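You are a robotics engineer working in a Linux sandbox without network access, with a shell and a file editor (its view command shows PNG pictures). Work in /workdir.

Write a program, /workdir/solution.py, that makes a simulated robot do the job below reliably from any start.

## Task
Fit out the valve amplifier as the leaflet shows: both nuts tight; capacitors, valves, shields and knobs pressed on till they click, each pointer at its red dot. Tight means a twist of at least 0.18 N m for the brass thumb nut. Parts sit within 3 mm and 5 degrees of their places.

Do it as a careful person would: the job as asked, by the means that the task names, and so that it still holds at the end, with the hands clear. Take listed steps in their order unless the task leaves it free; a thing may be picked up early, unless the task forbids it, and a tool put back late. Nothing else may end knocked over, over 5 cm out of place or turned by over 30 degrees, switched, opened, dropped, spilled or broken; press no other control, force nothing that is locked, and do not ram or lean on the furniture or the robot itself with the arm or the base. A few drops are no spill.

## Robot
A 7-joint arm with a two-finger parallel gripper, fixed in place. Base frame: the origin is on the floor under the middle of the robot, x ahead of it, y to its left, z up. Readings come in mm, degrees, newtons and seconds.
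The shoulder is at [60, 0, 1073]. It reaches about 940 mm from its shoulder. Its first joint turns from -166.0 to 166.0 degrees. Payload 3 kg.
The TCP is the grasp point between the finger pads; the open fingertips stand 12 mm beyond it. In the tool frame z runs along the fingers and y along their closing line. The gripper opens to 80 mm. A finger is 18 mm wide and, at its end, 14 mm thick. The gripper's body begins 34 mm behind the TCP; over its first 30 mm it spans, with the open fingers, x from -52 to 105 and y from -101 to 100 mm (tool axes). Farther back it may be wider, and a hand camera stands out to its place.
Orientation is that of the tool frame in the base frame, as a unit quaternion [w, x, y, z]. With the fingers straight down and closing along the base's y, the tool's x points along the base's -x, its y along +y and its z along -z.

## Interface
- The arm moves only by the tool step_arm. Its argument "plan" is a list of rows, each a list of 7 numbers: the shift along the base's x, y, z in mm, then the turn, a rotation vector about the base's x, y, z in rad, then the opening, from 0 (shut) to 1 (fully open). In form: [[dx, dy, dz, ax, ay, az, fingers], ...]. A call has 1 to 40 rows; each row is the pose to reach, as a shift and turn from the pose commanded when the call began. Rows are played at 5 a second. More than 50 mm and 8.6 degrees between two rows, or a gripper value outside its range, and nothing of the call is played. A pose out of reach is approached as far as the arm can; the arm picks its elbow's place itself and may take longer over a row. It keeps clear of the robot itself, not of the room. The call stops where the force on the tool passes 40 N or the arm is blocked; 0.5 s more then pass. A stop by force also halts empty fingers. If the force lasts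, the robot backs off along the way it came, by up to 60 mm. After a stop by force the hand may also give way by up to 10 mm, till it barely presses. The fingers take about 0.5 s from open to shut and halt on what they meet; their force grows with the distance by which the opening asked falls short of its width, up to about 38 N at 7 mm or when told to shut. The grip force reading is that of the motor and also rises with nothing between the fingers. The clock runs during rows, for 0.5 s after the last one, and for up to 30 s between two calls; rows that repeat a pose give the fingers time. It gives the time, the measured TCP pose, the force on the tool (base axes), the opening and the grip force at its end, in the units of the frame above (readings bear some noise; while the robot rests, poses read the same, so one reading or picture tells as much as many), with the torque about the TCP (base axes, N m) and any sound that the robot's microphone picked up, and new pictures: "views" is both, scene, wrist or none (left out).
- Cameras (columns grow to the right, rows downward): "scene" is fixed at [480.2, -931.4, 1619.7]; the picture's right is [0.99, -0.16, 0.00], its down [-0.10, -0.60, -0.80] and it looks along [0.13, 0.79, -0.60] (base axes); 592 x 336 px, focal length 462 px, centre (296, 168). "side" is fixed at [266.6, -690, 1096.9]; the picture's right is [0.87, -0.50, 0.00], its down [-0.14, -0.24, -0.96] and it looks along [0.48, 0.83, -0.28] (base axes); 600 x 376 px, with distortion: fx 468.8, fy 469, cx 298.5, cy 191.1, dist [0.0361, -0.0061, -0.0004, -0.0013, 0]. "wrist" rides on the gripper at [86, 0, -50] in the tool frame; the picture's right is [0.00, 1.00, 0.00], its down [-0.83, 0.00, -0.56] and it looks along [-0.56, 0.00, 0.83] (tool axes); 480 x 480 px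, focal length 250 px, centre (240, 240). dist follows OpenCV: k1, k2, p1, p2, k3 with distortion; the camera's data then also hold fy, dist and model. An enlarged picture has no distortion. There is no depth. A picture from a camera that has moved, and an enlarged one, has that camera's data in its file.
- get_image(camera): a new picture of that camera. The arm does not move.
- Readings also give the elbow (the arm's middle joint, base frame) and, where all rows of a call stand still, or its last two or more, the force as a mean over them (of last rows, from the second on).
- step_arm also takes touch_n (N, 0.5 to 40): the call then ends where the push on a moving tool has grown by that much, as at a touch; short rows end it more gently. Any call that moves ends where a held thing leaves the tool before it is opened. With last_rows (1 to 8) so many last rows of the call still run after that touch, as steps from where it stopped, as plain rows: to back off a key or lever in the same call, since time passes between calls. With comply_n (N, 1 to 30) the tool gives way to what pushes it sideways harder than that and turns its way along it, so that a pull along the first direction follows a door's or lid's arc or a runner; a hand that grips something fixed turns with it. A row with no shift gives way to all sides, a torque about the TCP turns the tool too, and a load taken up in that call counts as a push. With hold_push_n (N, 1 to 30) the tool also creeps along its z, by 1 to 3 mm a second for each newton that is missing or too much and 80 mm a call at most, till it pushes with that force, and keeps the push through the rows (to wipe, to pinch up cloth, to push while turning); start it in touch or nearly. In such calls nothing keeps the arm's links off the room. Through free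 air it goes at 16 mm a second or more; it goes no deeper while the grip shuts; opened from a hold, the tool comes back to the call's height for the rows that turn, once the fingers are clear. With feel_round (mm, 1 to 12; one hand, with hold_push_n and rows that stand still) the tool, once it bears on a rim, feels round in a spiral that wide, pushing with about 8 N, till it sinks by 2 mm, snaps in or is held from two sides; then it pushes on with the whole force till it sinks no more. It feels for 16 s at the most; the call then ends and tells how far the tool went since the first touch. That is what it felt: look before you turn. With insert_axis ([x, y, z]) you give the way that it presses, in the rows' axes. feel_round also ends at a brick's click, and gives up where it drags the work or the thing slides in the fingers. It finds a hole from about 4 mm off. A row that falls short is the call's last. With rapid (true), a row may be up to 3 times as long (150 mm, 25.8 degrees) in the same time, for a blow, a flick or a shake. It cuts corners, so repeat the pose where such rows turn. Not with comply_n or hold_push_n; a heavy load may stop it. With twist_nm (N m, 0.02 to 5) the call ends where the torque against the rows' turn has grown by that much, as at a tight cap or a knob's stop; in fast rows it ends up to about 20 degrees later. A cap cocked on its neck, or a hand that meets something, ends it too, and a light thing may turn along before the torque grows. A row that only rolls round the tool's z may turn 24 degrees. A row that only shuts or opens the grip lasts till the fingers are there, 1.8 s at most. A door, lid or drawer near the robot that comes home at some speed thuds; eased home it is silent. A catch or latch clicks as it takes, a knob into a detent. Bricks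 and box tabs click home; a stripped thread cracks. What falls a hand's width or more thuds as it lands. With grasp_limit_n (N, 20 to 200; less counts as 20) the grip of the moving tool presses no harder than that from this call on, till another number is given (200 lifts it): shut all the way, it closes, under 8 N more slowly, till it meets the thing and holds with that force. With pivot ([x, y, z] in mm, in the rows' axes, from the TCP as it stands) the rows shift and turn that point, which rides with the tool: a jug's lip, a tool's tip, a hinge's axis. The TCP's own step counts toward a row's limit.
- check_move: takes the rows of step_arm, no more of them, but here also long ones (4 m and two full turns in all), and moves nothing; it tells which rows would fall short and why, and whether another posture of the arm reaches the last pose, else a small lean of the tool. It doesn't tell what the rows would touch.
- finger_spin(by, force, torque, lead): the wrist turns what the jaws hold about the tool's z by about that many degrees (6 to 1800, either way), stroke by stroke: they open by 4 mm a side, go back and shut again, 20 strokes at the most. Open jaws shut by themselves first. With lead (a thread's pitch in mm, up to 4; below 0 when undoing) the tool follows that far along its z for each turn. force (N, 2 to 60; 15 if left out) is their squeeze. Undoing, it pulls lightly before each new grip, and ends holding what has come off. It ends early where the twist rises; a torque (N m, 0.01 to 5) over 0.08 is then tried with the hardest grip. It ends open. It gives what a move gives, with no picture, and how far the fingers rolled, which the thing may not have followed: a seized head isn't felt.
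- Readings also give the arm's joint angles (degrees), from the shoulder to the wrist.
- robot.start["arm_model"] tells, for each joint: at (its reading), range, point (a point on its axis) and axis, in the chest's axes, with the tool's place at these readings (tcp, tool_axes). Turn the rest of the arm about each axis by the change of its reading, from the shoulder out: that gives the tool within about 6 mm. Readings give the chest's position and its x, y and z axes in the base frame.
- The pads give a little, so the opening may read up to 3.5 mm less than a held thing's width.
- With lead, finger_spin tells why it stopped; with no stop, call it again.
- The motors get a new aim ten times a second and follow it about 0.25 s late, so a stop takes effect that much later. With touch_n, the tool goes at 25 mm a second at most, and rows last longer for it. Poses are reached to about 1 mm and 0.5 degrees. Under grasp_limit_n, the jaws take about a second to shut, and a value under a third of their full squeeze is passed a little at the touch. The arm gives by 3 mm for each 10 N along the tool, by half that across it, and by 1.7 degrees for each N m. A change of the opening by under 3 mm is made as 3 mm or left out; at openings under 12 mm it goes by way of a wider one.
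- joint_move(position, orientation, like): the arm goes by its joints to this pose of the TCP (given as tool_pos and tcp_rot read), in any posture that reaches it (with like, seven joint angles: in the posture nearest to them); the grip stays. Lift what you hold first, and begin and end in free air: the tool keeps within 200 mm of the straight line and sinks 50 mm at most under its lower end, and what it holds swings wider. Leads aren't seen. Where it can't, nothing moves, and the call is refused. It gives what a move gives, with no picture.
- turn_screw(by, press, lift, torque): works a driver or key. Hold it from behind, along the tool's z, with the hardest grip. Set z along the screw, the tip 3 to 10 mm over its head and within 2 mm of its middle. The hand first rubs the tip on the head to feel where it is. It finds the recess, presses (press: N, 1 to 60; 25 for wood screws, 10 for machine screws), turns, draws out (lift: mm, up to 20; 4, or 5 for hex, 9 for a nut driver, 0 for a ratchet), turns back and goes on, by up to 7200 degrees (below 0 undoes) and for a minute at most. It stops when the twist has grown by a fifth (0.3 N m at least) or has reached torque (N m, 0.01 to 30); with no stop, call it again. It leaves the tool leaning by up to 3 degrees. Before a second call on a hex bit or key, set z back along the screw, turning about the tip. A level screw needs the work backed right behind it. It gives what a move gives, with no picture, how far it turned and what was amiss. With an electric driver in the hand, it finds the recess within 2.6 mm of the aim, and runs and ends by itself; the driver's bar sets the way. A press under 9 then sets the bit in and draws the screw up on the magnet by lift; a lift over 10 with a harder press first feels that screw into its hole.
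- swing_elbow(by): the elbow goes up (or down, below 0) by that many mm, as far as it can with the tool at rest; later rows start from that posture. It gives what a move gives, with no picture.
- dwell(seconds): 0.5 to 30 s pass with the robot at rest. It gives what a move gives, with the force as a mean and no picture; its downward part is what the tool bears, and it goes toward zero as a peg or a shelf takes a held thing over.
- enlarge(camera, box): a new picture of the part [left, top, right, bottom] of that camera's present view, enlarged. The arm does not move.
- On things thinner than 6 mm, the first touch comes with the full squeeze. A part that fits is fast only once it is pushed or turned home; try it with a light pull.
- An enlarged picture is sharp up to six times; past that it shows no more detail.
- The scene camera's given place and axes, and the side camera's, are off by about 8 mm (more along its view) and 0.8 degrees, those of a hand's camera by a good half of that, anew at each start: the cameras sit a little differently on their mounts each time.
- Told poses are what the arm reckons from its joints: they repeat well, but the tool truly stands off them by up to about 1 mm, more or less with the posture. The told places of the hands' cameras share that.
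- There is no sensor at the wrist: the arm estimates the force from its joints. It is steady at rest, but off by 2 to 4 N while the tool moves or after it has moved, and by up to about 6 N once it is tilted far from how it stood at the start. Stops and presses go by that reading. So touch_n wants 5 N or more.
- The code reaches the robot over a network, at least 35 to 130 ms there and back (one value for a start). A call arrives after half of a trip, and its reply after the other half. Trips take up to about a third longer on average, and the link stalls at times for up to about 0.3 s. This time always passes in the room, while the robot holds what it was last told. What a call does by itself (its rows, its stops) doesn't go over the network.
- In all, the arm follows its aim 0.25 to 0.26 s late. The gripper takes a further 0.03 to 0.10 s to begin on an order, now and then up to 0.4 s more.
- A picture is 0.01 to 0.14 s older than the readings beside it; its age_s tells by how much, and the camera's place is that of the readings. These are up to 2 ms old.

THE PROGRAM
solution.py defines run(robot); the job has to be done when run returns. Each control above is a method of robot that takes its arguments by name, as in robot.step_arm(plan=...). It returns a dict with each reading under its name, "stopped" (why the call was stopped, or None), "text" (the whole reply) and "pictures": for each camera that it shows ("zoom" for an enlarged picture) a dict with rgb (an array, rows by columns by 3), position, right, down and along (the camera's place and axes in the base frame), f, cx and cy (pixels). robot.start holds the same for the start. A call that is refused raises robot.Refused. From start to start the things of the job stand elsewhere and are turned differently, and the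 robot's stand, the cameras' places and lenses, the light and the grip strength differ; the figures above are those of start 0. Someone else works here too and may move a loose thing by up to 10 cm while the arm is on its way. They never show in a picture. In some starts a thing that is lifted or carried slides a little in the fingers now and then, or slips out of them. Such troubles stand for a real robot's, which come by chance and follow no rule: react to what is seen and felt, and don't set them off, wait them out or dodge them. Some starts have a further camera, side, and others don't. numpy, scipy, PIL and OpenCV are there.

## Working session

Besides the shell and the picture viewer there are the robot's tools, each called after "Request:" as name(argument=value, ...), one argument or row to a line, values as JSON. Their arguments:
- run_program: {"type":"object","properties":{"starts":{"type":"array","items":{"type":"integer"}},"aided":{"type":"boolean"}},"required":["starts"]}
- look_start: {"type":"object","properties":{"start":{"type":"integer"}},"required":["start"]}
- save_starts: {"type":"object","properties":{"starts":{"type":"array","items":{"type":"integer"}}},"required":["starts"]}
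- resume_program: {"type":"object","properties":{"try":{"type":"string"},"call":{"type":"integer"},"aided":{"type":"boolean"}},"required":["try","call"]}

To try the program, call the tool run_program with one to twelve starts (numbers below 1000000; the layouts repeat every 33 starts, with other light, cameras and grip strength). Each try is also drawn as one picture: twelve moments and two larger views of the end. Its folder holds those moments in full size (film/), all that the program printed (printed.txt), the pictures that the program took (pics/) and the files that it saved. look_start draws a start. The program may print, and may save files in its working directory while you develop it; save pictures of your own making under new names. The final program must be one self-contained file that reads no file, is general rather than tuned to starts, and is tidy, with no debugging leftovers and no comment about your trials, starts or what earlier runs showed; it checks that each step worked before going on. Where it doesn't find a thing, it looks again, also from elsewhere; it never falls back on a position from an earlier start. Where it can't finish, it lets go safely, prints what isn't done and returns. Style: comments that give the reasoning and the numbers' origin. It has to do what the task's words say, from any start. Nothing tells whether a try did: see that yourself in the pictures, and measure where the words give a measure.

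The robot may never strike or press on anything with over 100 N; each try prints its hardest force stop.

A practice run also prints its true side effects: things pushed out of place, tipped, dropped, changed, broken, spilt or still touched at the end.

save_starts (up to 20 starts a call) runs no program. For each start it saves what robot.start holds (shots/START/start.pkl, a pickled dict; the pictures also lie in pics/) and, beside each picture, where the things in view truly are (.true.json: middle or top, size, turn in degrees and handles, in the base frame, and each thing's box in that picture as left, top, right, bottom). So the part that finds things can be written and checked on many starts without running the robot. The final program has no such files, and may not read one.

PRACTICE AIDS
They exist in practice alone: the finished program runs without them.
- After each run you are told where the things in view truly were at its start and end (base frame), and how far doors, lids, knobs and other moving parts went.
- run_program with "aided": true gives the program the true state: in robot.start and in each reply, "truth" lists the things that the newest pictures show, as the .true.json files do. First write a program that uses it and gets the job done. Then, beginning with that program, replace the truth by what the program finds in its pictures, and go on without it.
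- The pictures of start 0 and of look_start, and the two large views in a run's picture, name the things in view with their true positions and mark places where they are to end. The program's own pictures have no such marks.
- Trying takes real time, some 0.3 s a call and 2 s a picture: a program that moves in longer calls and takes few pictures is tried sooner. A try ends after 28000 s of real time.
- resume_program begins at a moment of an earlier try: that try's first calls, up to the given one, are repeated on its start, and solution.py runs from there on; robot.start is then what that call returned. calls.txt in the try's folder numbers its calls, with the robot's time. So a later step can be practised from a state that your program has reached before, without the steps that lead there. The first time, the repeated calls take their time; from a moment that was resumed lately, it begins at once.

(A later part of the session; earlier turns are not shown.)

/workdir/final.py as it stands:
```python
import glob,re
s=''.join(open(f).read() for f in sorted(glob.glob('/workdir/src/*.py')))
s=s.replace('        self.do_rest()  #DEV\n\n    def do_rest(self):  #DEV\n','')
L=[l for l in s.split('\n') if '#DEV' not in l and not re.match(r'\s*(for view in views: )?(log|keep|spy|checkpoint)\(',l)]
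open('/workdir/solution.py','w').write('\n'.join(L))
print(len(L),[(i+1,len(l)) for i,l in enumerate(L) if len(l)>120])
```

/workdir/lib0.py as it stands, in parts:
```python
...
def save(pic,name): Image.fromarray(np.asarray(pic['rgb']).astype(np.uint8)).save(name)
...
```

```bash
cd /workdir; python3 final.py; python3 -m py_compile solution.py; wc -l solution.py; cp solution.py old/clean_v2.py; diff old/clean_v1.py solution.py
```

```text
2056 []
2055 solution.py
1054a1055,1070
>     @property
>     def wound_up(self):
>         """While the upper arm is upright, the first and third joints can turn far against each other.
>         Past a right angle the arm then leans out backward, and the first joint comes to its stop."""
>         return abs(self.reply["joint angles"][2]) > 85
> 
>     def unwind(self):
>         """From free air, goes to where the upper arm is about upright, as the joints turn back there
>         with the least swing of the hand. That place and its joint angles are from the arm's model."""
>         heading = bearing(self.aim - SHOULDER)
>         tcp = SHOULDER + rot_z(heading) @ [520, 0, -50]
>         self.move((tcp, heading, 0))
>         x, y, z, w = Rotation.from_matrix(hand_axes(heading)).as_quat().tolist()
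>         self.note(self.robot.joint_move(position=tcp.tolist(), orientation=[w, x, y, z],
>                                         like=[heading, 0, 0, 128, 0, 52, 0]))
> 
1359a1376,1378
>         if arm.wound_up and not self.scene.hold:
>             arm.travel(arm.aim * FLAT + max(arm.aim[2], self.scene.safe_height([arm.lean[1], 0])) * UP)
>             arm.unwind()
```

Request:
run_program(
  starts=[74,75,76,77,78],
)

```text
start 74: the program ran to its end; ended at 1344 s after 378 calls; force stops 1, the hardest at 40 N; side effects: none; picture: runs/057_start74/film.png
truly, at the start (base frame, mm): amplifier chassis middle [656.0, 157.0, 794.0], turned -86.0 degrees; ring transformer middle [748.0, -108.0, 763.0], turned -90.0 degrees; clamp disc middle [668.0, -108.0, 749.0], turned -90.0 degrees; ring transformer middle [748.0, -212.0, 763.0], turned -90.0 degrees; clamp disc middle [668.0, -212.0, 749.0], turned -90.0 degrees; small valve middle [616.0, 552.0, 773.0], turned -90.0 degrees; valve shield middle [548.0, 552.0, 776.0], turned -90.0 degrees; small valve middle [616.0, 480.0, 773.0], turned -90.0 degrees; valve shield middle [548.0, 480.0, 776.0], turned -90.0 degrees; small valve middle [616.0, 408.0, 773.0], turned -90.0 degrees; valve shield middle [548.0, 408.0, 776.0], turned -90.0 degrees; rectifier valve middle [684.0, 552.0, 791.0], turned -90.0 degrees; power valve middle [684.0, 480.0, 786.0], turned -90.0 degrees; power valve middle [684.0, 408.0, 786.0], turned -90.0 degrees; can capacitor middle [752.0, 552.0, 770.0], turned -90.0 degrees; can capacitor middle [752.0, 408.0, 770.0], turned -90.0 degrees
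truly, at the end (base frame, mm): amplifier chassis middle [656.0, 157.0, 794.0], turned -86.0 degrees; ring transformer middle [725.0, 47.0, 810.0], turned -57.0 degrees; clamp disc middle [724.0, 47.0, 832.0], turned -36.0 degrees; ring transformer middle [708.0, 276.0, 810.0], turned -40.0 degrees; clamp disc middle [708.0, 276.0, 832.0], turned -38.0 degrees; small valve middle [581.0, 277.0, 822.0], turned -42.0 degrees; valve shield middle [581.0, 277.0, 823.0], turned -61.0 degrees; small valve middle [585.0, 224.0, 822.0], turned -170.0 degrees; valve shield middle [585.0, 224.0, 823.0], turned 174.0 degrees; small valve middle [589.0, 171.0, 822.0], turned -92.0 degrees; valve shield middle [588.0, 171.0, 823.0], turned -115.0 degrees; rectifier valve middle [648.0, 232.0, 840.0], turned -111.0 degrees; power valve middle [652.0, 157.0, 834.0], turned -115.0 degrees; power valve middle [657.0, 82.0, 834.0], turned -121.0 degrees; can capacitor middle [718.0, 191.0, 817.0], turned -74.0 degrees; can capacitor middle [722.0, 132.0, 817.0], turned -98.0 degrees
The amplifier is fitted out.

start 75: the program ran to its end; ended at 1395 s after 382 calls; force stops 0; side effects: none; picture: runs/057_start75/film.png
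truly, at the start (base frame, mm): amplifier chassis middle [591.0, 213.0, 794.0], turned -97.0 degrees; ring transformer middle [683.0, -78.0, 763.0], turned -90.0 degrees; clamp disc middle [603.0, -78.0, 749.0], turned -90.0 degrees; ring transformer middle [683.0, -182.0, 763.0], turned -90.0 degrees; clamp disc middle [603.0, -182.0, 749.0], turned -90.0 degrees; small valve middle [566.0, 602.0, 773.0], turned -90.0 degrees; valve shield middle [498.0, 602.0, 776.0], turned -90.0 degrees; small valve middle [566.0, 530.0, 773.0], turned -90.0 degrees; valve shield middle [498.0, 530.0, 776.0], turned -90.0 degrees; small valve middle [566.0, 458.0, 773.0], turned -90.0 degrees; valve shield middle [498.0, 458.0, 776.0], turned -90.0 degrees; rectifier valve middle [634.0, 602.0, 791.0], turned -90.0 degrees; power valve middle [634.0, 530.0, 786.0], turned -90.0 degrees; power valve middle [634.0, 458.0, 786.0], turned -90.0 degrees; can capacitor middle [702.0, 602.0, 770.0], turned -90.0 degrees; can capacitor middle [702.0, 458.0, 770.0], turned -90.0 degrees
truly, at the end (base frame, mm): amplifier chassis middle [590.0, 213.0, 794.0], turned -97.0 degrees; ring transformer middle [634.0, 91.0, 810.0], turned -74.0 degrees; clamp disc middle [635.0, 91.0, 832.0], turned -43.0 degrees; ring transformer middle [664.0, 319.0, 810.0], turned -36.0 degrees; clamp disc middle [665.0, 319.0, 832.0], turned -34.0 degrees; small valve middle [541.0, 345.0, 822.0], turned -55.0 degrees; valve shield middle [541.0, 345.0, 823.0], turned -70.0 degrees; small valve middle [534.0, 293.0, 822.0], turned 174.0 degrees; valve shield middle [534.0, 293.0, 823.0], turned 156.0 degrees; small valve middle [527.0, 240.0, 822.0], turned -136.0 degrees; valve shield middle [527.0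, 240.0, 823.0], turned -158.0 degrees; rectifier valve middle [597.0, 289.0, 840.0], turned -110.0 degrees; power valve middle [586.0, 213.0, 834.0], turned -109.0 degrees; power valve middle [576.0, 139.0, 835.0], turned -125.0 degrees; can capacitor middle [657.0, 234.0, 817.0], turned -74.0 degrees; can capacitor middle [650.0, 175.0, 818.0], turned -79.0 degrees
Trouble: the knob is not where it was.
The amplifier is fitted out.

start 76: the program ran to its end; ended at 1321 s after 385 calls; force stops 0; side effects: none; picture: runs/057_start76/film.png
truly, at the start (base frame, mm): amplifier chassis middle [685.0, 110.0, 794.0], turned -84.0 degrees; ring transformer middle [760.0, -157.0, 763.0], turned -85.0 degrees; clamp disc middle [681.0, -164.0, 749.0], turned -85.0 degrees; ring transformer middle [769.0, -261.0, 763.0], turned -85.0 degrees; clamp disc middle [690.0, -267.0, 749.0], turned -85.0 degrees; small valve middle [616.0, 502.0, 773.0], turned -90.0 degrees; valve shield middle [548.0, 502.0, 776.0], turned -90.0 degrees; small valve middle [616.0, 430.0, 773.0], turned -90.0 degrees; valve shield middle [548.0, 430.0, 776.0], turned -90.0 degrees; small valve middle [616.0, 358.0, 773.0], turned -90.0 degrees; valve shield middle [548.0, 358.0, 776.0], turned -90.0 degrees; rectifier valve middle [684.0, 502.0, 791.0], turned -90.0 degrees; power valve middle [684.0, 430.0, 786.0], turned -90.0 degrees; power valve middle [684.0, 358.0, 786.0], turned -90.0 degrees; can capacitor middle [752.0, 502.0, 770.0], turned -90.0 degrees; can capacitor middle [752.0, 358.0, 770.0], turned -90.0 degrees
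truly, at the end (base frame, mm): amplifier chassis middle [685.0, 110.0, 794.0], turned -84.0 degrees; ring transformer middle [757.0, 3.0, 810.0], turned -63.0 degrees; clamp disc middle [757.0, 2.0, 832.0], turned -40.0 degrees; ring transformer middle [733.0, 231.0, 810.0], turned -36.0 degrees; clamp disc middle [733.0, 231.0, 832.0], turned -33.0 degrees; small valve middle [605.0, 227.0, 822.0], turned -162.0 degrees; valve shield middle [605.0, 227.0, 823.0], turned 164.0 degrees; small valve middle [611.0, 174.0, 822.0], turned -180.0 degrees; valve shield middle [611.0, 174.0, 823.0], turned -158.0 degrees; small valve middle [617.0, 121.0, 822.0], turned -89.0 degrees; valve shield middle [617.0, 122.0, 823.0], turned -113.0 degrees; rectifier valve middle [673.0, 185.0, 840.0], turned -123.0 degrees; power valve middle [681.0, 109.0, 835.0], turned -116.0 degrees; power valve middle [689.0, 35.0, 835.0], turned -118.0 degrees; can capacitor middle [745.0, 147.0, 817.0], turned -114.0 degrees; can capacitor middle [752.0, 87.0, 817.0], turned -40.0 degrees
The amplifier is fitted out.

start 77: the program ran to its end; ended at 1188 s after 338 calls; force stops 0; side effects: none; picture: runs/057_start77/film.png
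truly, at the start (base frame, mm): amplifier chassis middle [591.0, 70.0, 794.0], turned -88.0 degrees; ring transformer middle [676.0, -204.0, 763.0], turned -83.0 degrees; clamp disc middle [596.0, -213.0, 749.0], turned -83.0 degrees; ring transformer middle [688.0, -307.0, 763.0], turned -83.0 degrees; clamp disc middle [608.0, -316.0, 749.0], turned -83.0 degrees; small valve middle [566.0, 452.0, 773.0], turned -90.0 degrees; valve shield middle [498.0, 452.0, 776.0], turned -90.0 degrees; small valve middle [566.0, 380.0, 773.0], turned -90.0 degrees; valve shield middle [498.0, 380.0, 776.0], turned -90.0 degrees; small valve middle [566.0, 308.0, 773.0], turned -90.0 degrees; valve shield middle [498.0, 308.0, 776.0], turned -90.0 degrees; rectifier valve middle [634.0, 452.0, 791.0], turned -90.0 degrees; power valve middle [634.0, 380.0, 786.0], turned -90.0 degrees; power valve middle [634.0, 308.0, 786.0], turned -90.0 degrees; can capacitor middle [702.0, 452.0, 770.0], turned -90.0 degrees; can capacitor middle [702.0, 308.0, 770.0], turned -90.0 degrees
truly, at the end (base frame, mm): amplifier chassis middle [590.0, 70.0, 794.0], turned -88.0 degrees; ring transformer middle [654.0, -42.0, 810.0], turned -59.0 degrees; clamp disc middle [655.0, -42.0, 832.0], turned -56.0 degrees; ring transformer middle [647.0, 187.0, 810.0], turned -40.0 degrees; clamp disc middle [646.0, 188.0, 832.0], turned -25.0 degrees; small valve middle [520.0, 193.0, 822.0], turned -169.0 degrees; valve shield middle [520.0, 193.0, 823.0], turned 167.0 degrees; small valve middle [522.0, 140.0, 822.0], turned -174.0 degrees; valve shield middle [522.0, 140.0, 823.0], turned -159.0 degrees; small valve middle [524.0, 87.0, 822.0], turned -100.0 degrees; valve shield middle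 [524.0, 87.0, 823.0], turned -145.0 degrees; rectifier valve middle [585.0, 146.0, 840.0], turned -112.0 degrees; power valve middle [586.0, 70.0, 834.0], turned -117.0 degrees; power valve middle [589.0, -5.0, 835.0], turned -122.0 degrees; can capacitor middle [654.0, 103.0, 817.0], turned -86.0 degrees; can capacitor middle [656.0, 43.0, 817.0], turned -92.0 degrees
The amplifier is fitted out.

start 78: the program ran to its end; ended at 1398 s after 392 calls; force stops 0; side effects: none; picture: runs/057_start78/film.png
truly, at the start (base frame, mm): amplifier chassis middle [692.0, 97.0, 794.0], turned -92.0 degrees; ring transformer middle [803.0, -159.0, 763.0], turned -88.0 degrees; clamp disc middle [723.0, -161.0, 749.0], turned -88.0 degrees; ring transformer middle [806.0, -263.0, 763.0], turned -88.0 degrees; clamp disc middle [726.0, -265.0, 749.0], turned -88.0 degrees; small valve middle [664.0, 502.0, 773.0], turned -89.0 degrees; valve shield middle [596.0, 501.0, 776.0], turned -89.0 degrees; small valve middle [665.0, 430.0, 773.0], turned -89.0 degrees; valve shield middle [597.0, 429.0, 776.0], turned -89.0 degrees; small valve middle [665.0, 358.0, 773.0], turned -89.0 degrees; valve shield middle [597.0, 357.0, 776.0], turned -89.0 degrees; rectifier valve middle [732.0, 502.0, 791.0], turned -89.0 degrees; power valve middle [733.0, 430.0, 786.0], turned -89.0 degrees; power valve middle [733.0, 358.0, 786.0], turned -89.0 degrees; can capacitor middle [800.0, 503.0, 770.0], turned -89.0 degrees; can capacitor middle [801.0, 359.0, 770.0], turned -89.0 degrees
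truly, at the end (base frame, mm): amplifier chassis middle [691.0, 97.0, 794.0], turned -92.0 degrees; ring transformer middle [748.0, -19.0, 810.0], turned -68.0 degrees; clamp disc middle [747.0, -20.0, 832.0], turned -146.0 degrees; ring transformer middle [754.0, 211.0, 810.0], turned -42.0 degrees; clamp disc middle [754.0, 211.0, 832.0], turned -60.0 degrees; small valve middle [629.0, 224.0, 822.0], turned -172.0 degrees; valve shield middle [629.0, 224.0, 823.0], turned -64.0 degrees; small valve middle [627.0, 172.0, 822.0], turned -172.0 degrees; valve shield middle [627.0, 171.0, 823.0], turned -167.0 degrees; small valve middle [626.0, 118.0, 822.0], turned -98.0 degrees; valve shield middle [626.0, 118.0, 823.0], turned -122.0 degrees; rectifier valve middle [690.0, 172.0, 840.0], turned -105.0 degrees; power valve middle [687.0, 97.0, 835.0], turned -118.0 degrees; power valve middle [685.0, 22.0, 835.0], turned -117.0 degrees; can capacitor middle [756.0, 125.0, 817.0], turned -65.0 degrees; can capacitor middle [755.0, 65.0, 817.0], turned -70.0 degrees
Trouble: the knob is not where it was.
The amplifier is fitted out.
```

```bash
cd /workdir; cmp solution.py old/clean_v2.py && echo same; ls runs | tail -8; ls runs/057_start74 runs/057_start74/film; ls runs/057_start74/pics | tail -12
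```

```text
same
054_start73
055_start67
056_start67
057_start74
057_start75
057_start76
057_start77
057_start78
runs/057_start74:
calls.txt
film
film.png
pics
printed.txt
solution.py

runs/057_start74/film:
00_0s.png
01_33s.png
02_67s.png
03_108s.png
04_139s.png
05_181s.png
06_348s.png
07_512s.png
08_646s.png
09_891s.png
10_1104s.png
11_1344s.png
396_wrist.json
396_wrist.png
414_zoom.json
414_zoom.png
415_wrist.json
415_wrist.png
416_wrist.json
416_wrist.png
423_wrist.json
423_wrist.png
424_wrist.json
424_wrist.png
```

View /workdir/runs/057_start74/film.png

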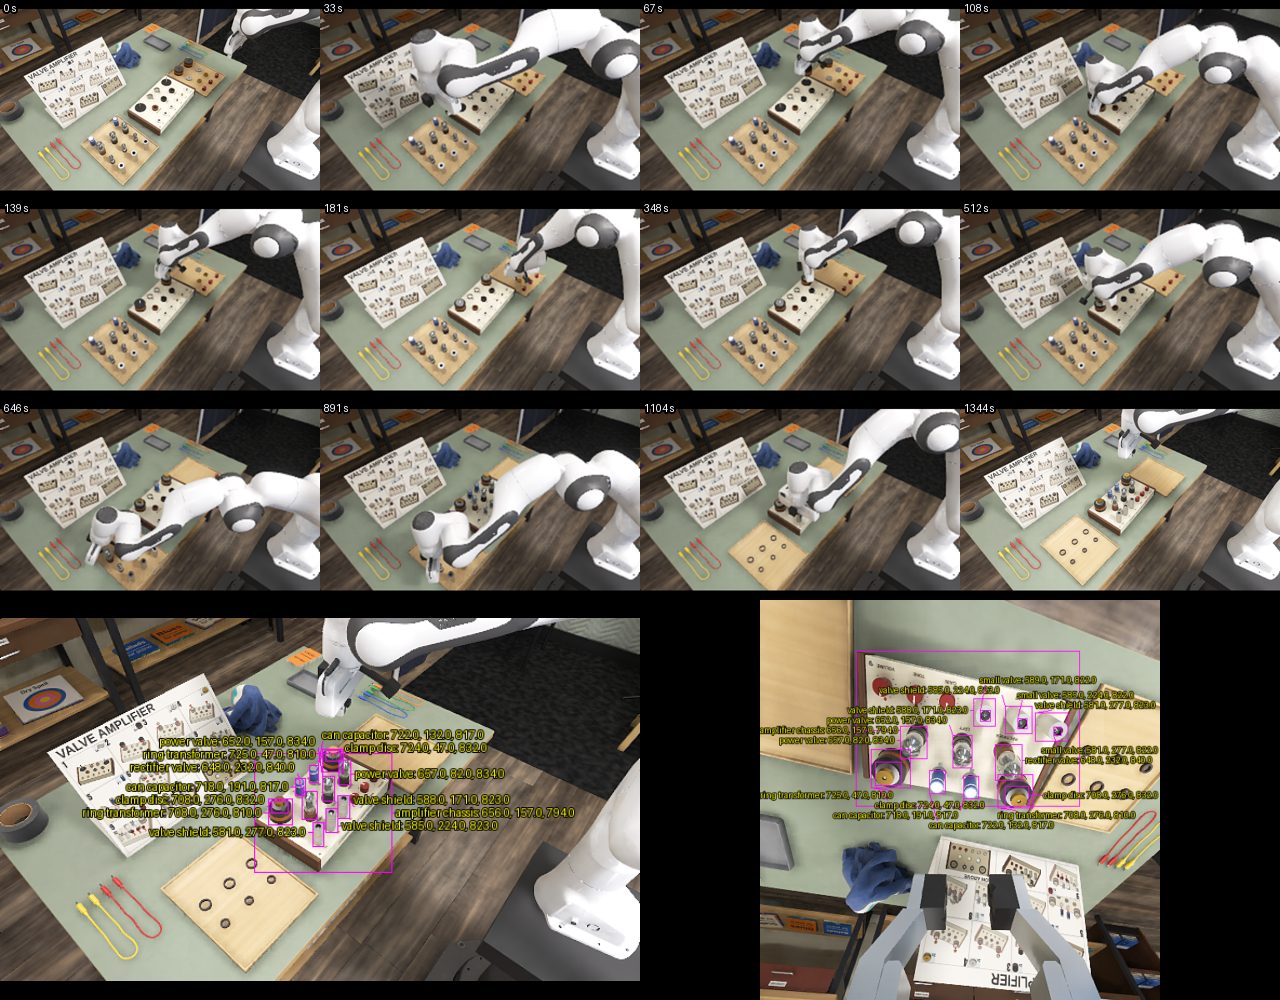

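```bash
cd /workdir; cat > tmp/mont.py <<'E'
import glob,os
from PIL import Image, ImageDraw
runs=[f'054_start{s}' for s in range(69,74)]+[f'057_start{s}' for s in range(74,79)]
for name,rs in (('a',runs[:5]),('b',runs[5:])):
    W=320
    M=Image.new('RGB',(W*5,W*4))
    for i,r in enumerate(rs):
        z=sorted(glob.glob(f'runs/{r}/pics/*_zoom.png'))[-3:]
        w=sorted(glob.glob(f'runs/{r}/pics/*_wrist.png'))[-1:]
        for j,p in enumerate(z+w):
            im=Image.open(p).convert('RGB'); im.thumbnail((W,W))
            ImageDraw.Draw(im).text((3,3),r[-2:]+' '+os.path.basename(p),fill=(0,255,0))
            M.paste(im,(i*W,j*W))
    M.save(f'tmp/end_{name}.png')
E
python3 tmp/mont.py; for r in 054_start69 054_start70 054_start71 054_start72 054_start73 057_start74 057_start75 057_start76 057_start77 057_start78; do echo "== $r: $(tr '\n' '|' < runs/$r/printed.txt | cut -c1-400)"; done; grep -n "finger_spin" runs/057_start74/calls.txt | cut -c1-300; tail -25 runs/057_start74/calls.txt | cut -c1-160
```

```text
== 054_start69: The amplifier is fitted out.|
== 054_start70: Trouble: the knob is not where it was.|The amplifier is fitted out.|
== 054_start71: The amplifier is fitted out.|
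== 054_start72: The amplifier is fitted out.|
== 054_start73: Trouble: the arm was stopped on its way (stopped in row 6: the held thing left the tool).|Trouble: the arm was stopped on its way (stopped in row 5: the held thing left the tool).|Trouble: the arm was stopped on its way (stopped in row 6: the held thing left the tool).|Trouble: the shield didn't stay where it was put.|The amplifier is fitted out.|
== 057_start74: The amplifier is fitted out.|
== 057_start75: Trouble: the knob is not where it was.|The amplifier is fitted out.|
== 057_start76: The amplifier is fitted out.|
== 057_start77: The amplifier is fitted out.|
== 057_start78: Trouble: the knob is not where it was.|The amplifier is fitted out.|
74:74 254.8 s finger_spin
75:75 314.1 s finger_spin
76:76 347.7 s finger_spin
77:77 359.1 s finger_spin
92:92 451.8 s finger_spin
93:93 512.0 s finger_spin
94:94 545.3 s finger_spin
95:95 556.2 s finger_spin
354 1272.0 s step_arm
355 1273.1 s step_arm
356 1274.3 s step_arm
357 1277.1 s step_arm
358 1278.4 s step_arm
359 1279.8 s step_arm
360 1284.5 s step_arm
361 1286.8 s step_arm
362 1288.9 s step_arm
363 1290.1 s step_arm
364 1291.3 s step_arm
365 1293.2 s step_arm
366 1300.0 s step_arm
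367 1300.1 s enlarge
368 1304.8 s step_arm
369 1308.7 s step_arm
370 1316.9 s step_arm
371 1319.5 s step_arm
372 1320.9 s step_arm
373 1324.8 s step_arm
374 1326.2 s step_arm
375 1328.6 s step_arm
376 1333.7 s step_arm
377 1337.7 s step_arm
378 1344.1 s step_arm
```

View /workdir/tmp/end_a.png

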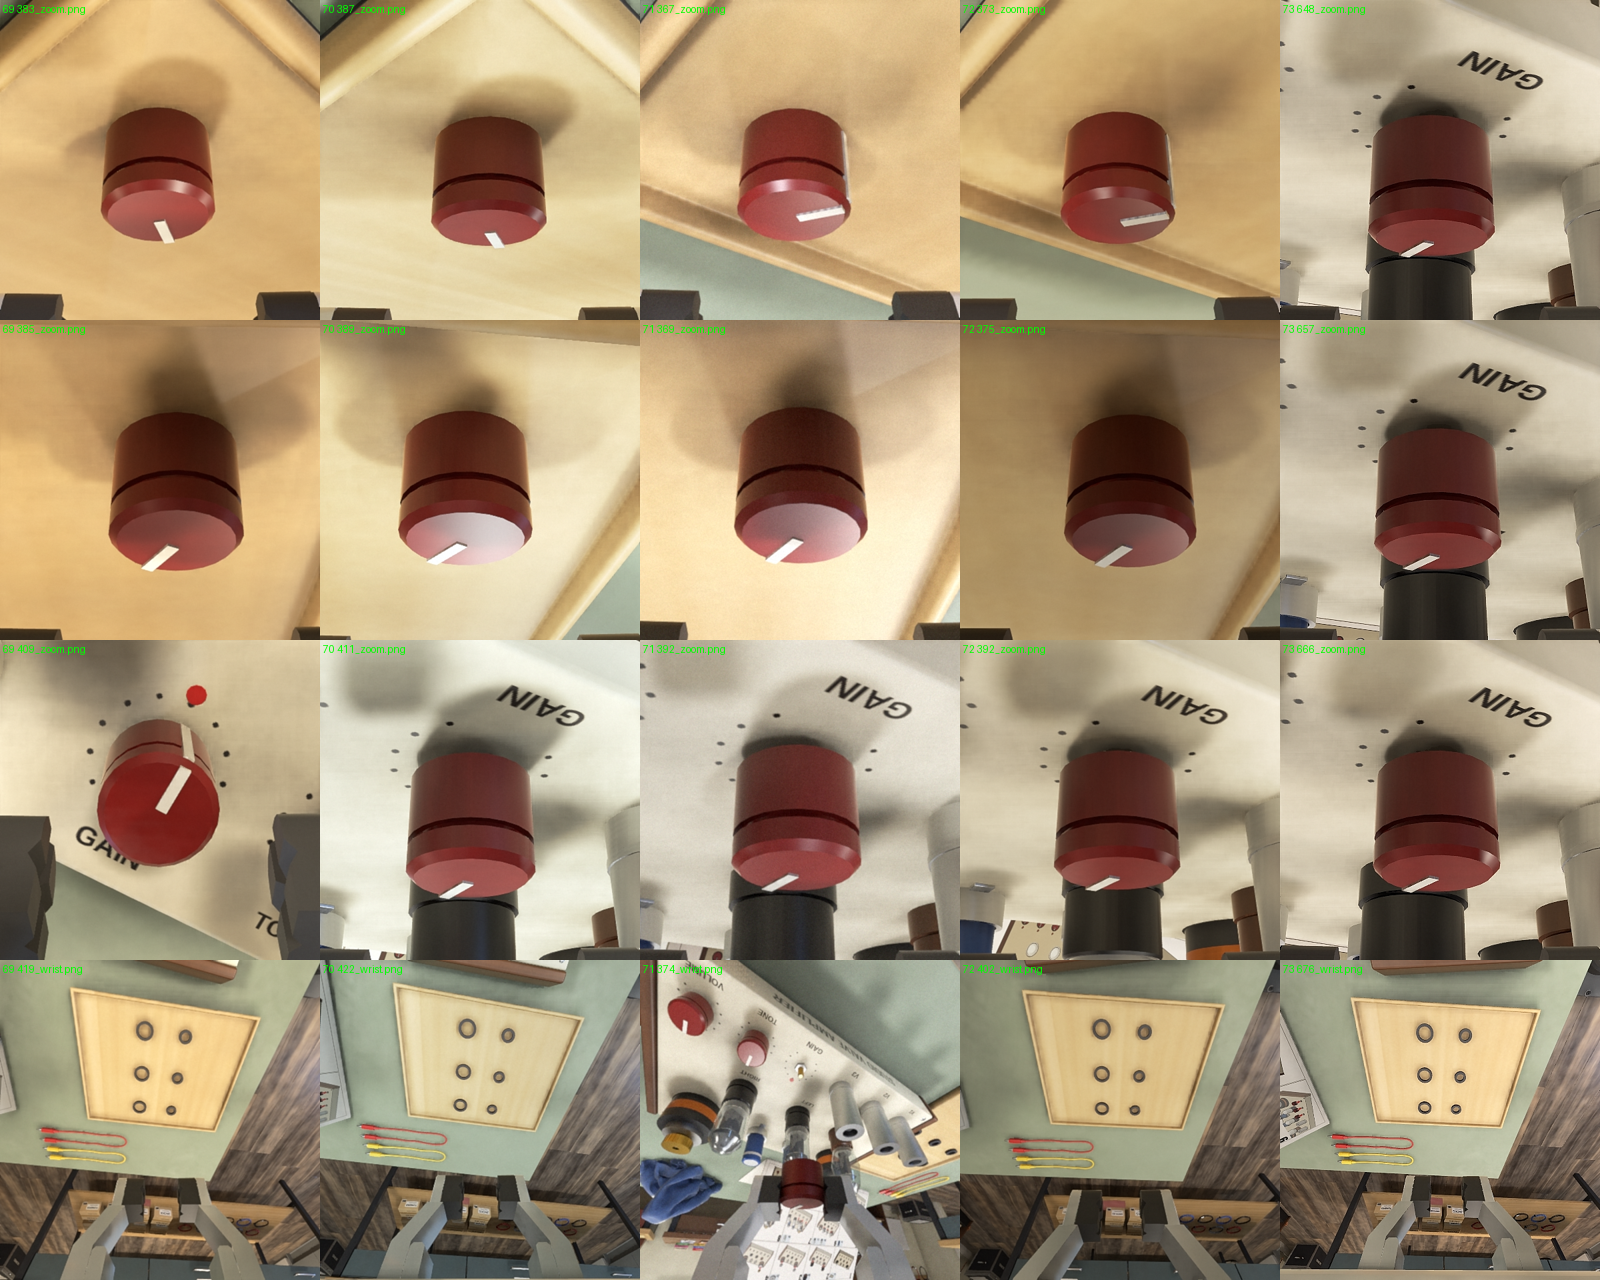

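View /workdir/tmp/end_b.png

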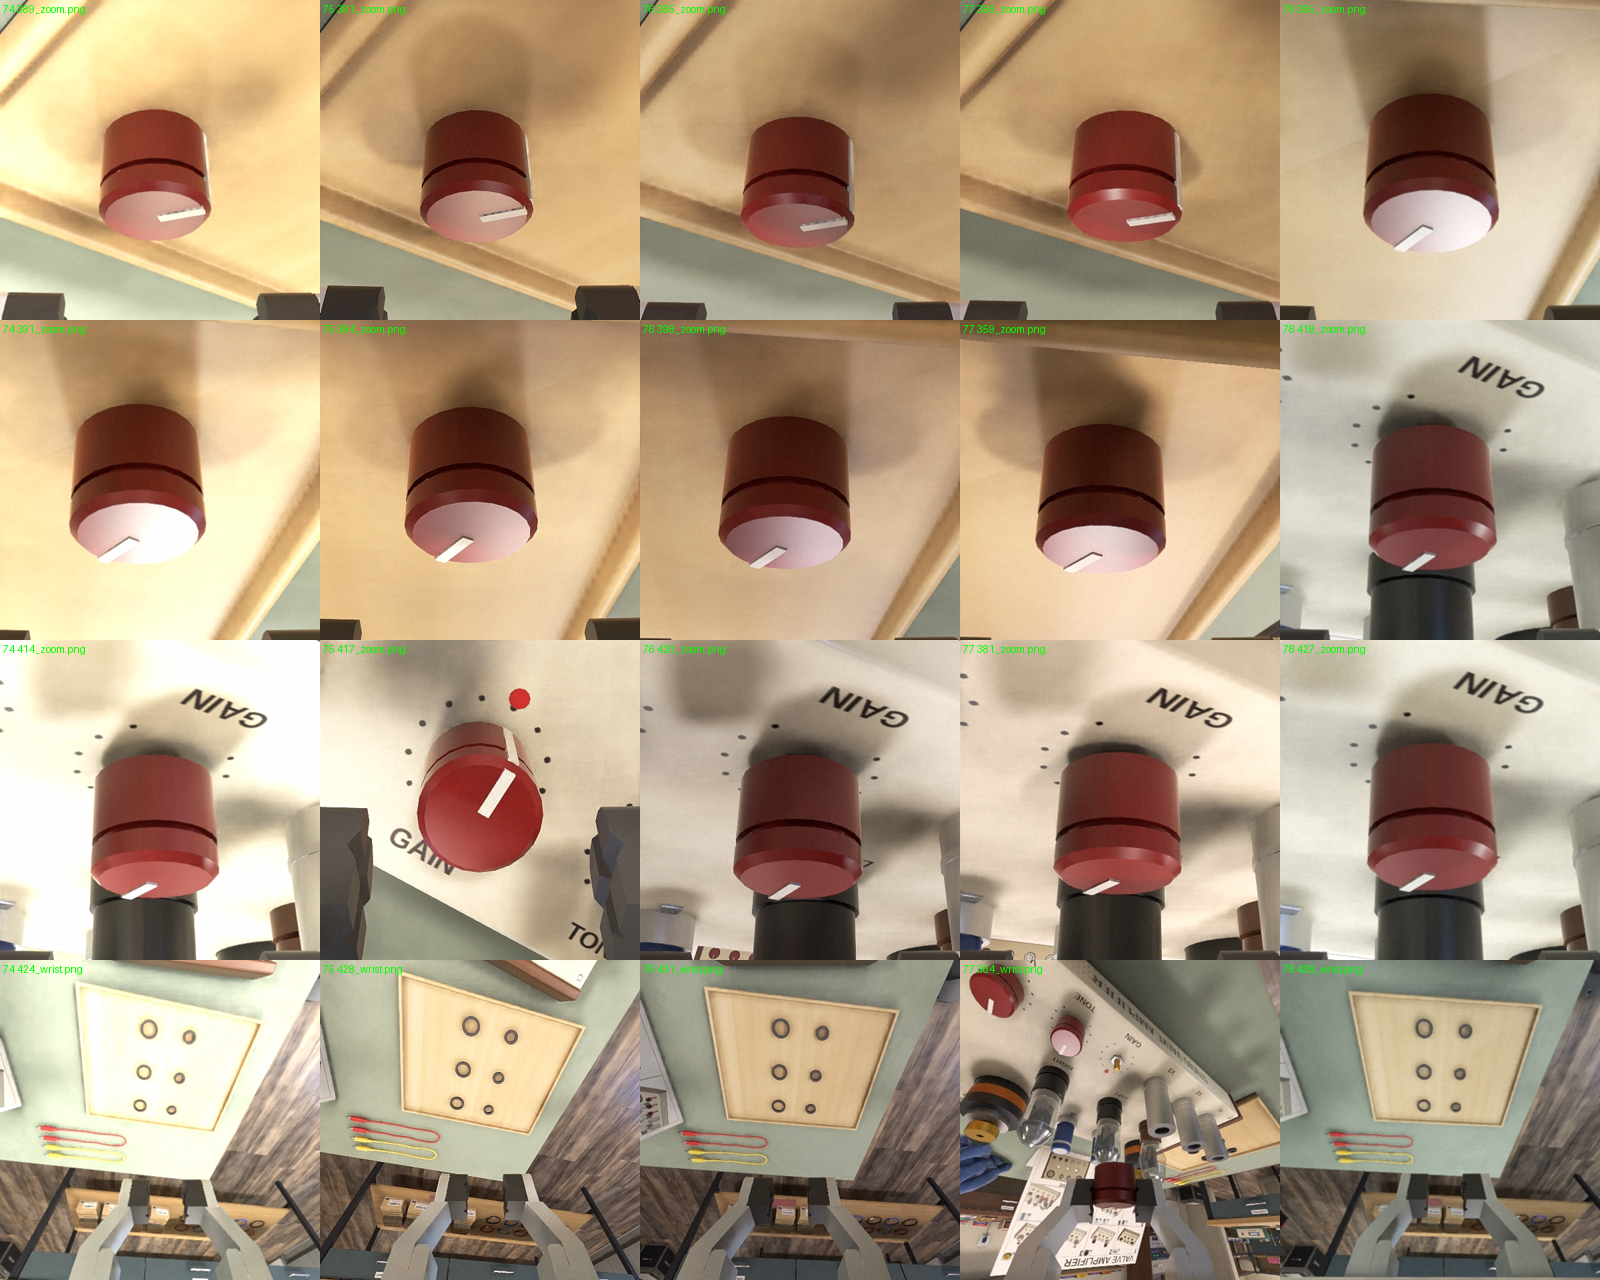

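```bash
cd /workdir; cat > tmp/mont2.py <<'E'
from PIL import Image, ImageDraw
runs=[f'054_start{s}' for s in range(69,74)]+[f'057_start{s}' for s in range(74,79)]
M=Image.new('RGB',(4*500,3*500))
for i,r in enumerate(runs):
    im=Image.open(f'runs/{r}/film.png').convert('RGB').crop((760,600,1160,1000)).resize((500,500),Image.LANCZOS)
    ImageDraw.Draw(im).text((3,3),r[-2:],fill=(0,255,0))
    M.paste(im,(i%4*500,i//4*500))
M.save('tmp/end_c.png')
E
python3 tmp/mont2.py; grep -n -i "def \|^class " solution.py | grep -i "nut\|knob\|pointer\|tight\|run("; grep -n -i -A42 "def tighten\|def spin\|def screw" solution.py | head -90
```

```text
871:def find_pointer(view, foot):
1256:    def plan_fitting(self, part, place, pointer=None):
1913:    def tighten(self):
1924:    def set_pointer(self, place):
2047:def run(robot):
1100:    def spin(self, **options):
1101-        reply = self.note(self.robot.finger_spin(**options))
1102-        self.opening = self.gap
1103-        return reply
1104-
1105-    def zoom(self, points):
1106-        """An enlarged picture of the square round these points."""
1107-        right, down, along = (self.axes @ MOUNT_AXES).T
1108-        told = dict(self.picture, position=self.aim + self.axes @ MOUNT_AT, right=right, down=down, along=along)
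1109-        uv = View(told, self.mount_error, self.gap).project(points)
1110-        half = int(np.clip(np.ptp(uv, axis=0).max() / 2 + 4, 40, 240))
1111-        u, v = np.clip((uv.min(0) + uv.max(0)) / 2, half, 480 - half).astype(int).tolist()
1112-        reply = self.robot.enlarge(camera="wrist", box=[u - half, v - half, u + half, v + half])
1113-        view = View(reply["pictures"]["zoom"], self.mount_error, self.gap)
1114-        self.set_aim(view.tcp, view.tool_axes)
1115-        return view
1116-
1117-
1118-# ---------------------------------------------------------------------------------------------
1119-# What is known to be where, and how the hand can get at it.
1120-# ---------------------------------------------------------------------------------------------
1121-
1122-@dataclass
1123-class Hold:
1124-    """A part in the fingers: its foot in tool axes, and the hand's tilt at which it stands upright."""
1125-    kind: Kind
1126-    foot: np.ndarray
1127-    tilt: float
1128-
1129-    @classmethod
1130-    def of(cls, part, tcp, yaw, tilt):
1131-        axis = part.axis @ rot_z(yaw)
1132-        return cls(part.kind, (part.foot - tcp) @ hand_axes(yaw, tilt),
1133-                   wrap(tilt - math.degrees(math.atan2(axis[0], axis[2]))))
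1134-
1135-    def part(self, tcp, axes):
1136-        return Part(self.kind, tcp + axes @ self.foot, axes @ hand_axes(0, self.tilt)[2])
1137-
1138-    def upright_at(self, foot, yaw):
1139-        """The hand's pose that has the part upright with its foot there."""
1140-        return foot - hand_axes(yaw, self.tilt) @ self.foot, yaw, self.tilt
1141-
1142-
--
1913:    def tighten(self):
1914-        """Runs the nut down its thread of 1 mm pitch, with a light grip till the thread has caught.
1915-        It is tight when the twist rises to the mark twice running."""
1916-        rises = 0
1917-        for force in (20, *[40] * 7):
1918-            reply = self.arm.spin(by=1080, force=force, torque=TWIST, lead=1.0)
1919-            rises = rises + 1 if "rose to the torque" in reply["text"] else 0
1920-            if rises == 2:
1921-                return
1922-        raise Trouble("the thumb nut doesn't get tight")
1923-
1924-    def set_pointer(self, place):
1925-        """Looks at a fitted knob's pointer, and turns the knob if that is off its red dot. Beside
1926-        the valves the hand has room for only some 12 degrees at a go."""
1927-        arm, scene = self.arm, self.scene
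1928-        tilt, least, most = scene.turning_room(KNOB, place)
1929-        knob, yaw = scene.seated(KNOB, place), (least + most) / 2
1930-        arm.opening = jaws_for(KNOB)
1931-        self.lookout.go_over(knob.at(KNOB.height + 28), yaw, tilt)
1932-        for _ in range(20):
1933-            view, seen = self.lookout.seat_look(KNOB, place)
1934-            off = wrap(find_pointer(view, (seen or knob).foot) - scene.chassis.pose[3])
1935-            if abs(off) < 2.5:
1936-                return
1937-            tcp, half = knob.at(KNOB.grip), np.clip(off / 2, least - yaw, most - yaw)
1938-            self.grasp(knob, tcp, yaw + half, tilt)
1939-            arm.clicked = True
1940-            arm.move((tcp, yaw - half, tilt), swing=2, twist_nm=0.3)
1941-            self.let_go(knob.foot[2])
1942-            if not arm.clicked:
1943-                raise Trouble("a knob came off as it was turned")
1944-        raise Trouble("a knob's pointer is off its red dot")
1945-
1946-    def begun(self, kind, place):
1947-        """A part that is on this fitting already, though not known to be home."""
1948-        mouth = self.scene.chassis.at(place, kind.mouth)
1949-        return next((part for part in self.scene.loose if part.kind is kind and part.upright
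1950-                     and apart(part.foot, mouth) < 2.5 and part.foot[2] < mouth[2] - 3), None)
1951-
1952-    def fit(self, kind, place):
1953-        arm, scene, lookout = self.arm, self.scene, self.lookout
1954-        part = self.doubt = self.begun(kind, place)
1955-        if part is None:
```

View /workdir/tmp/end_c.png

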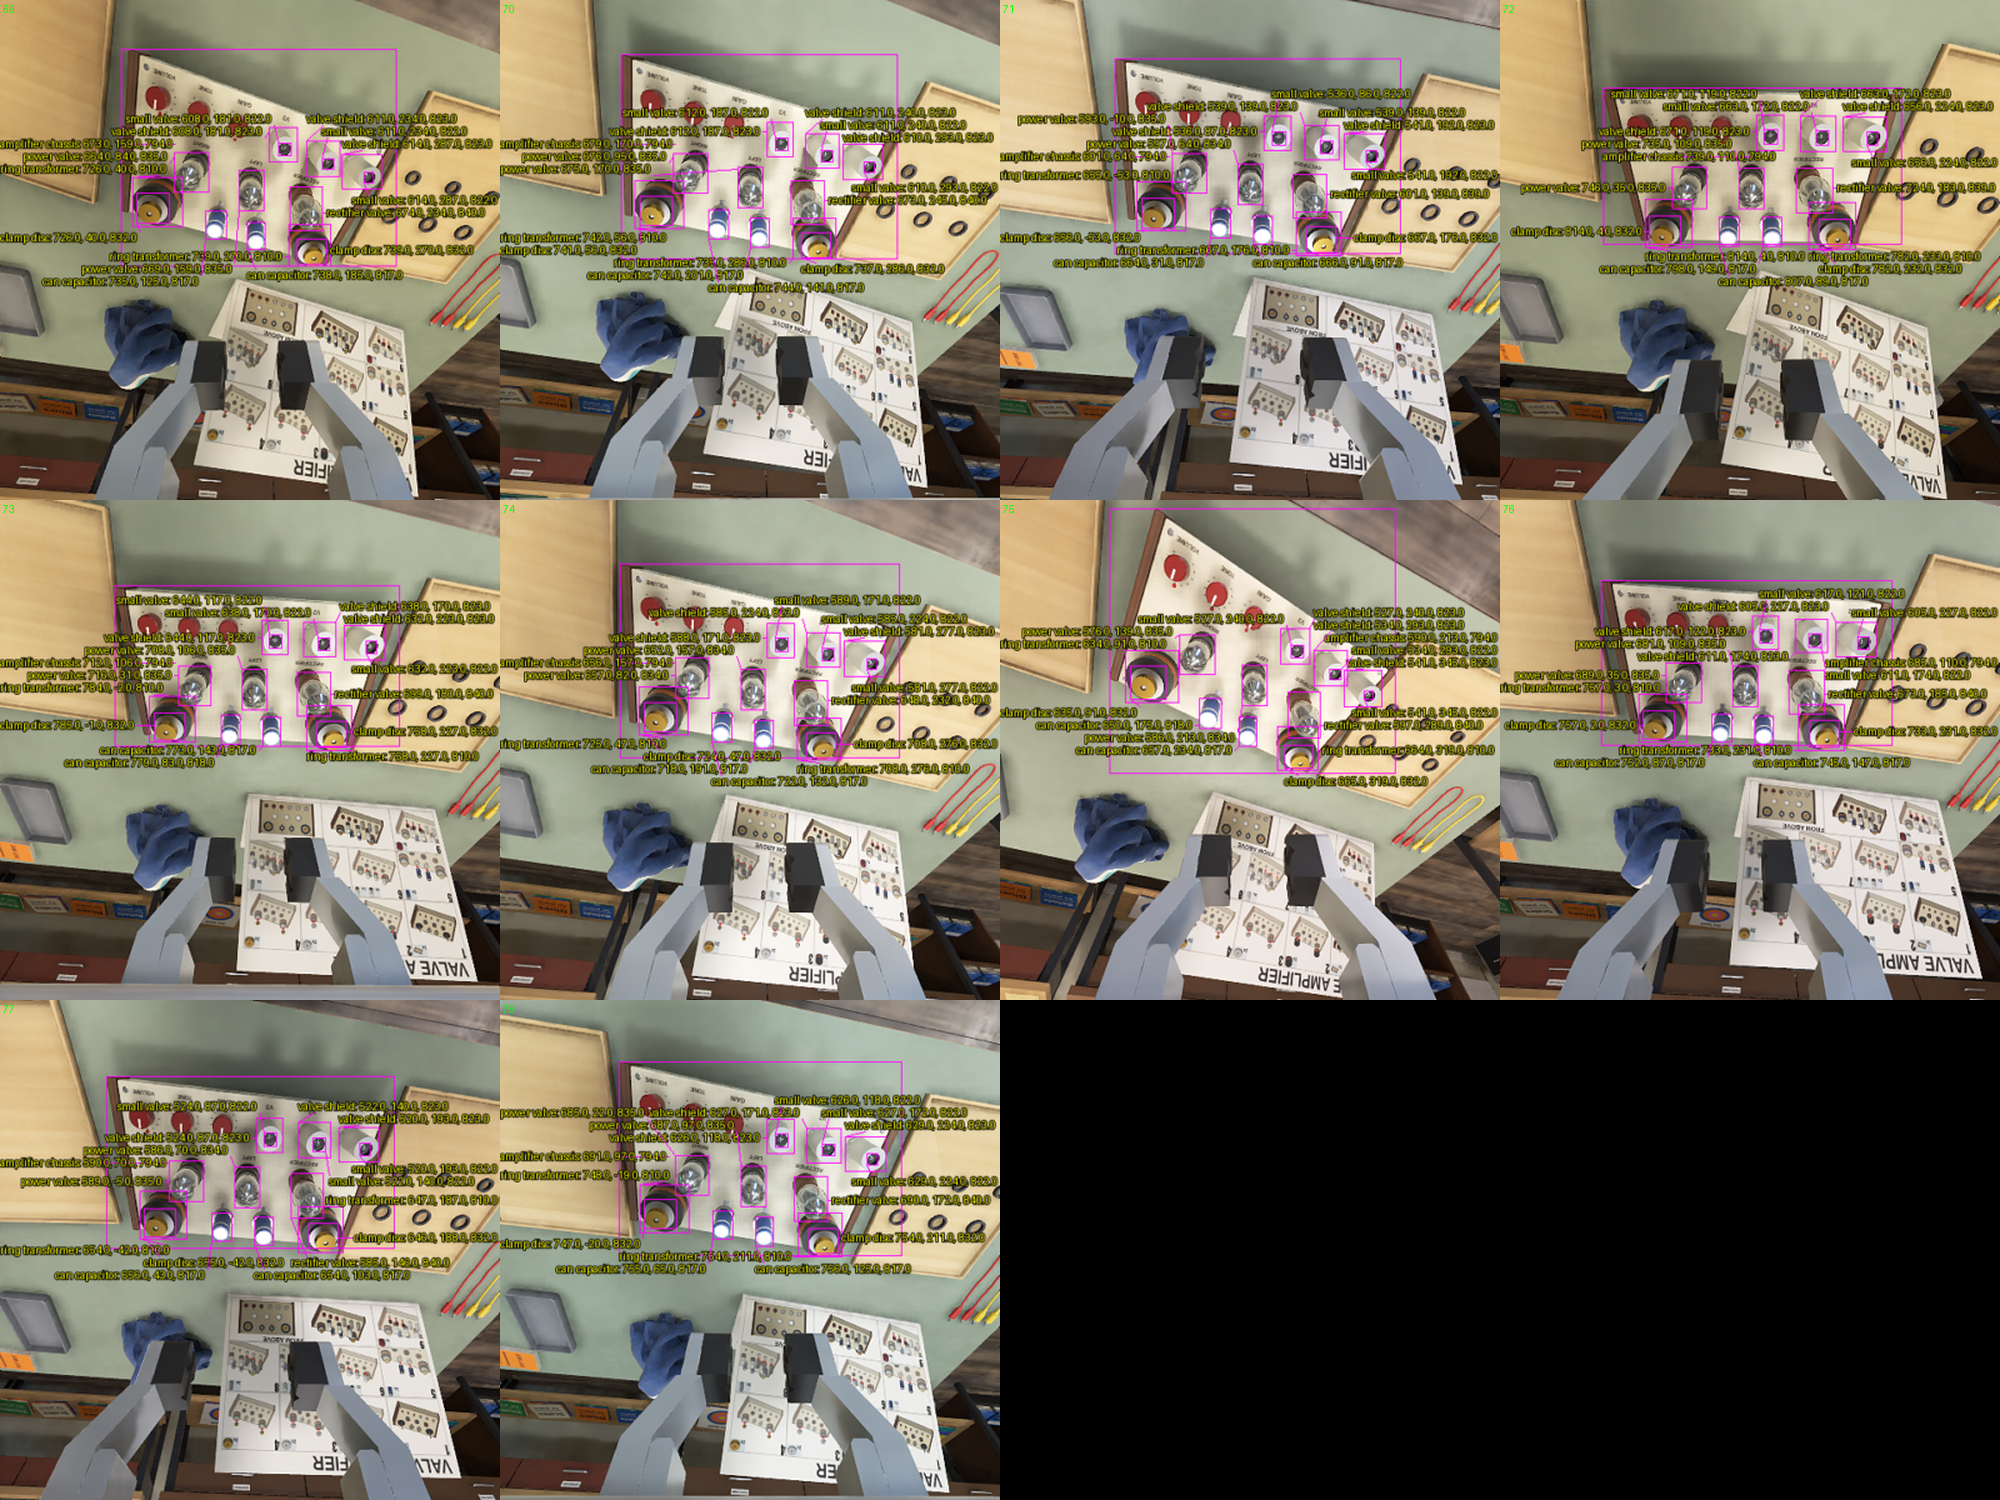

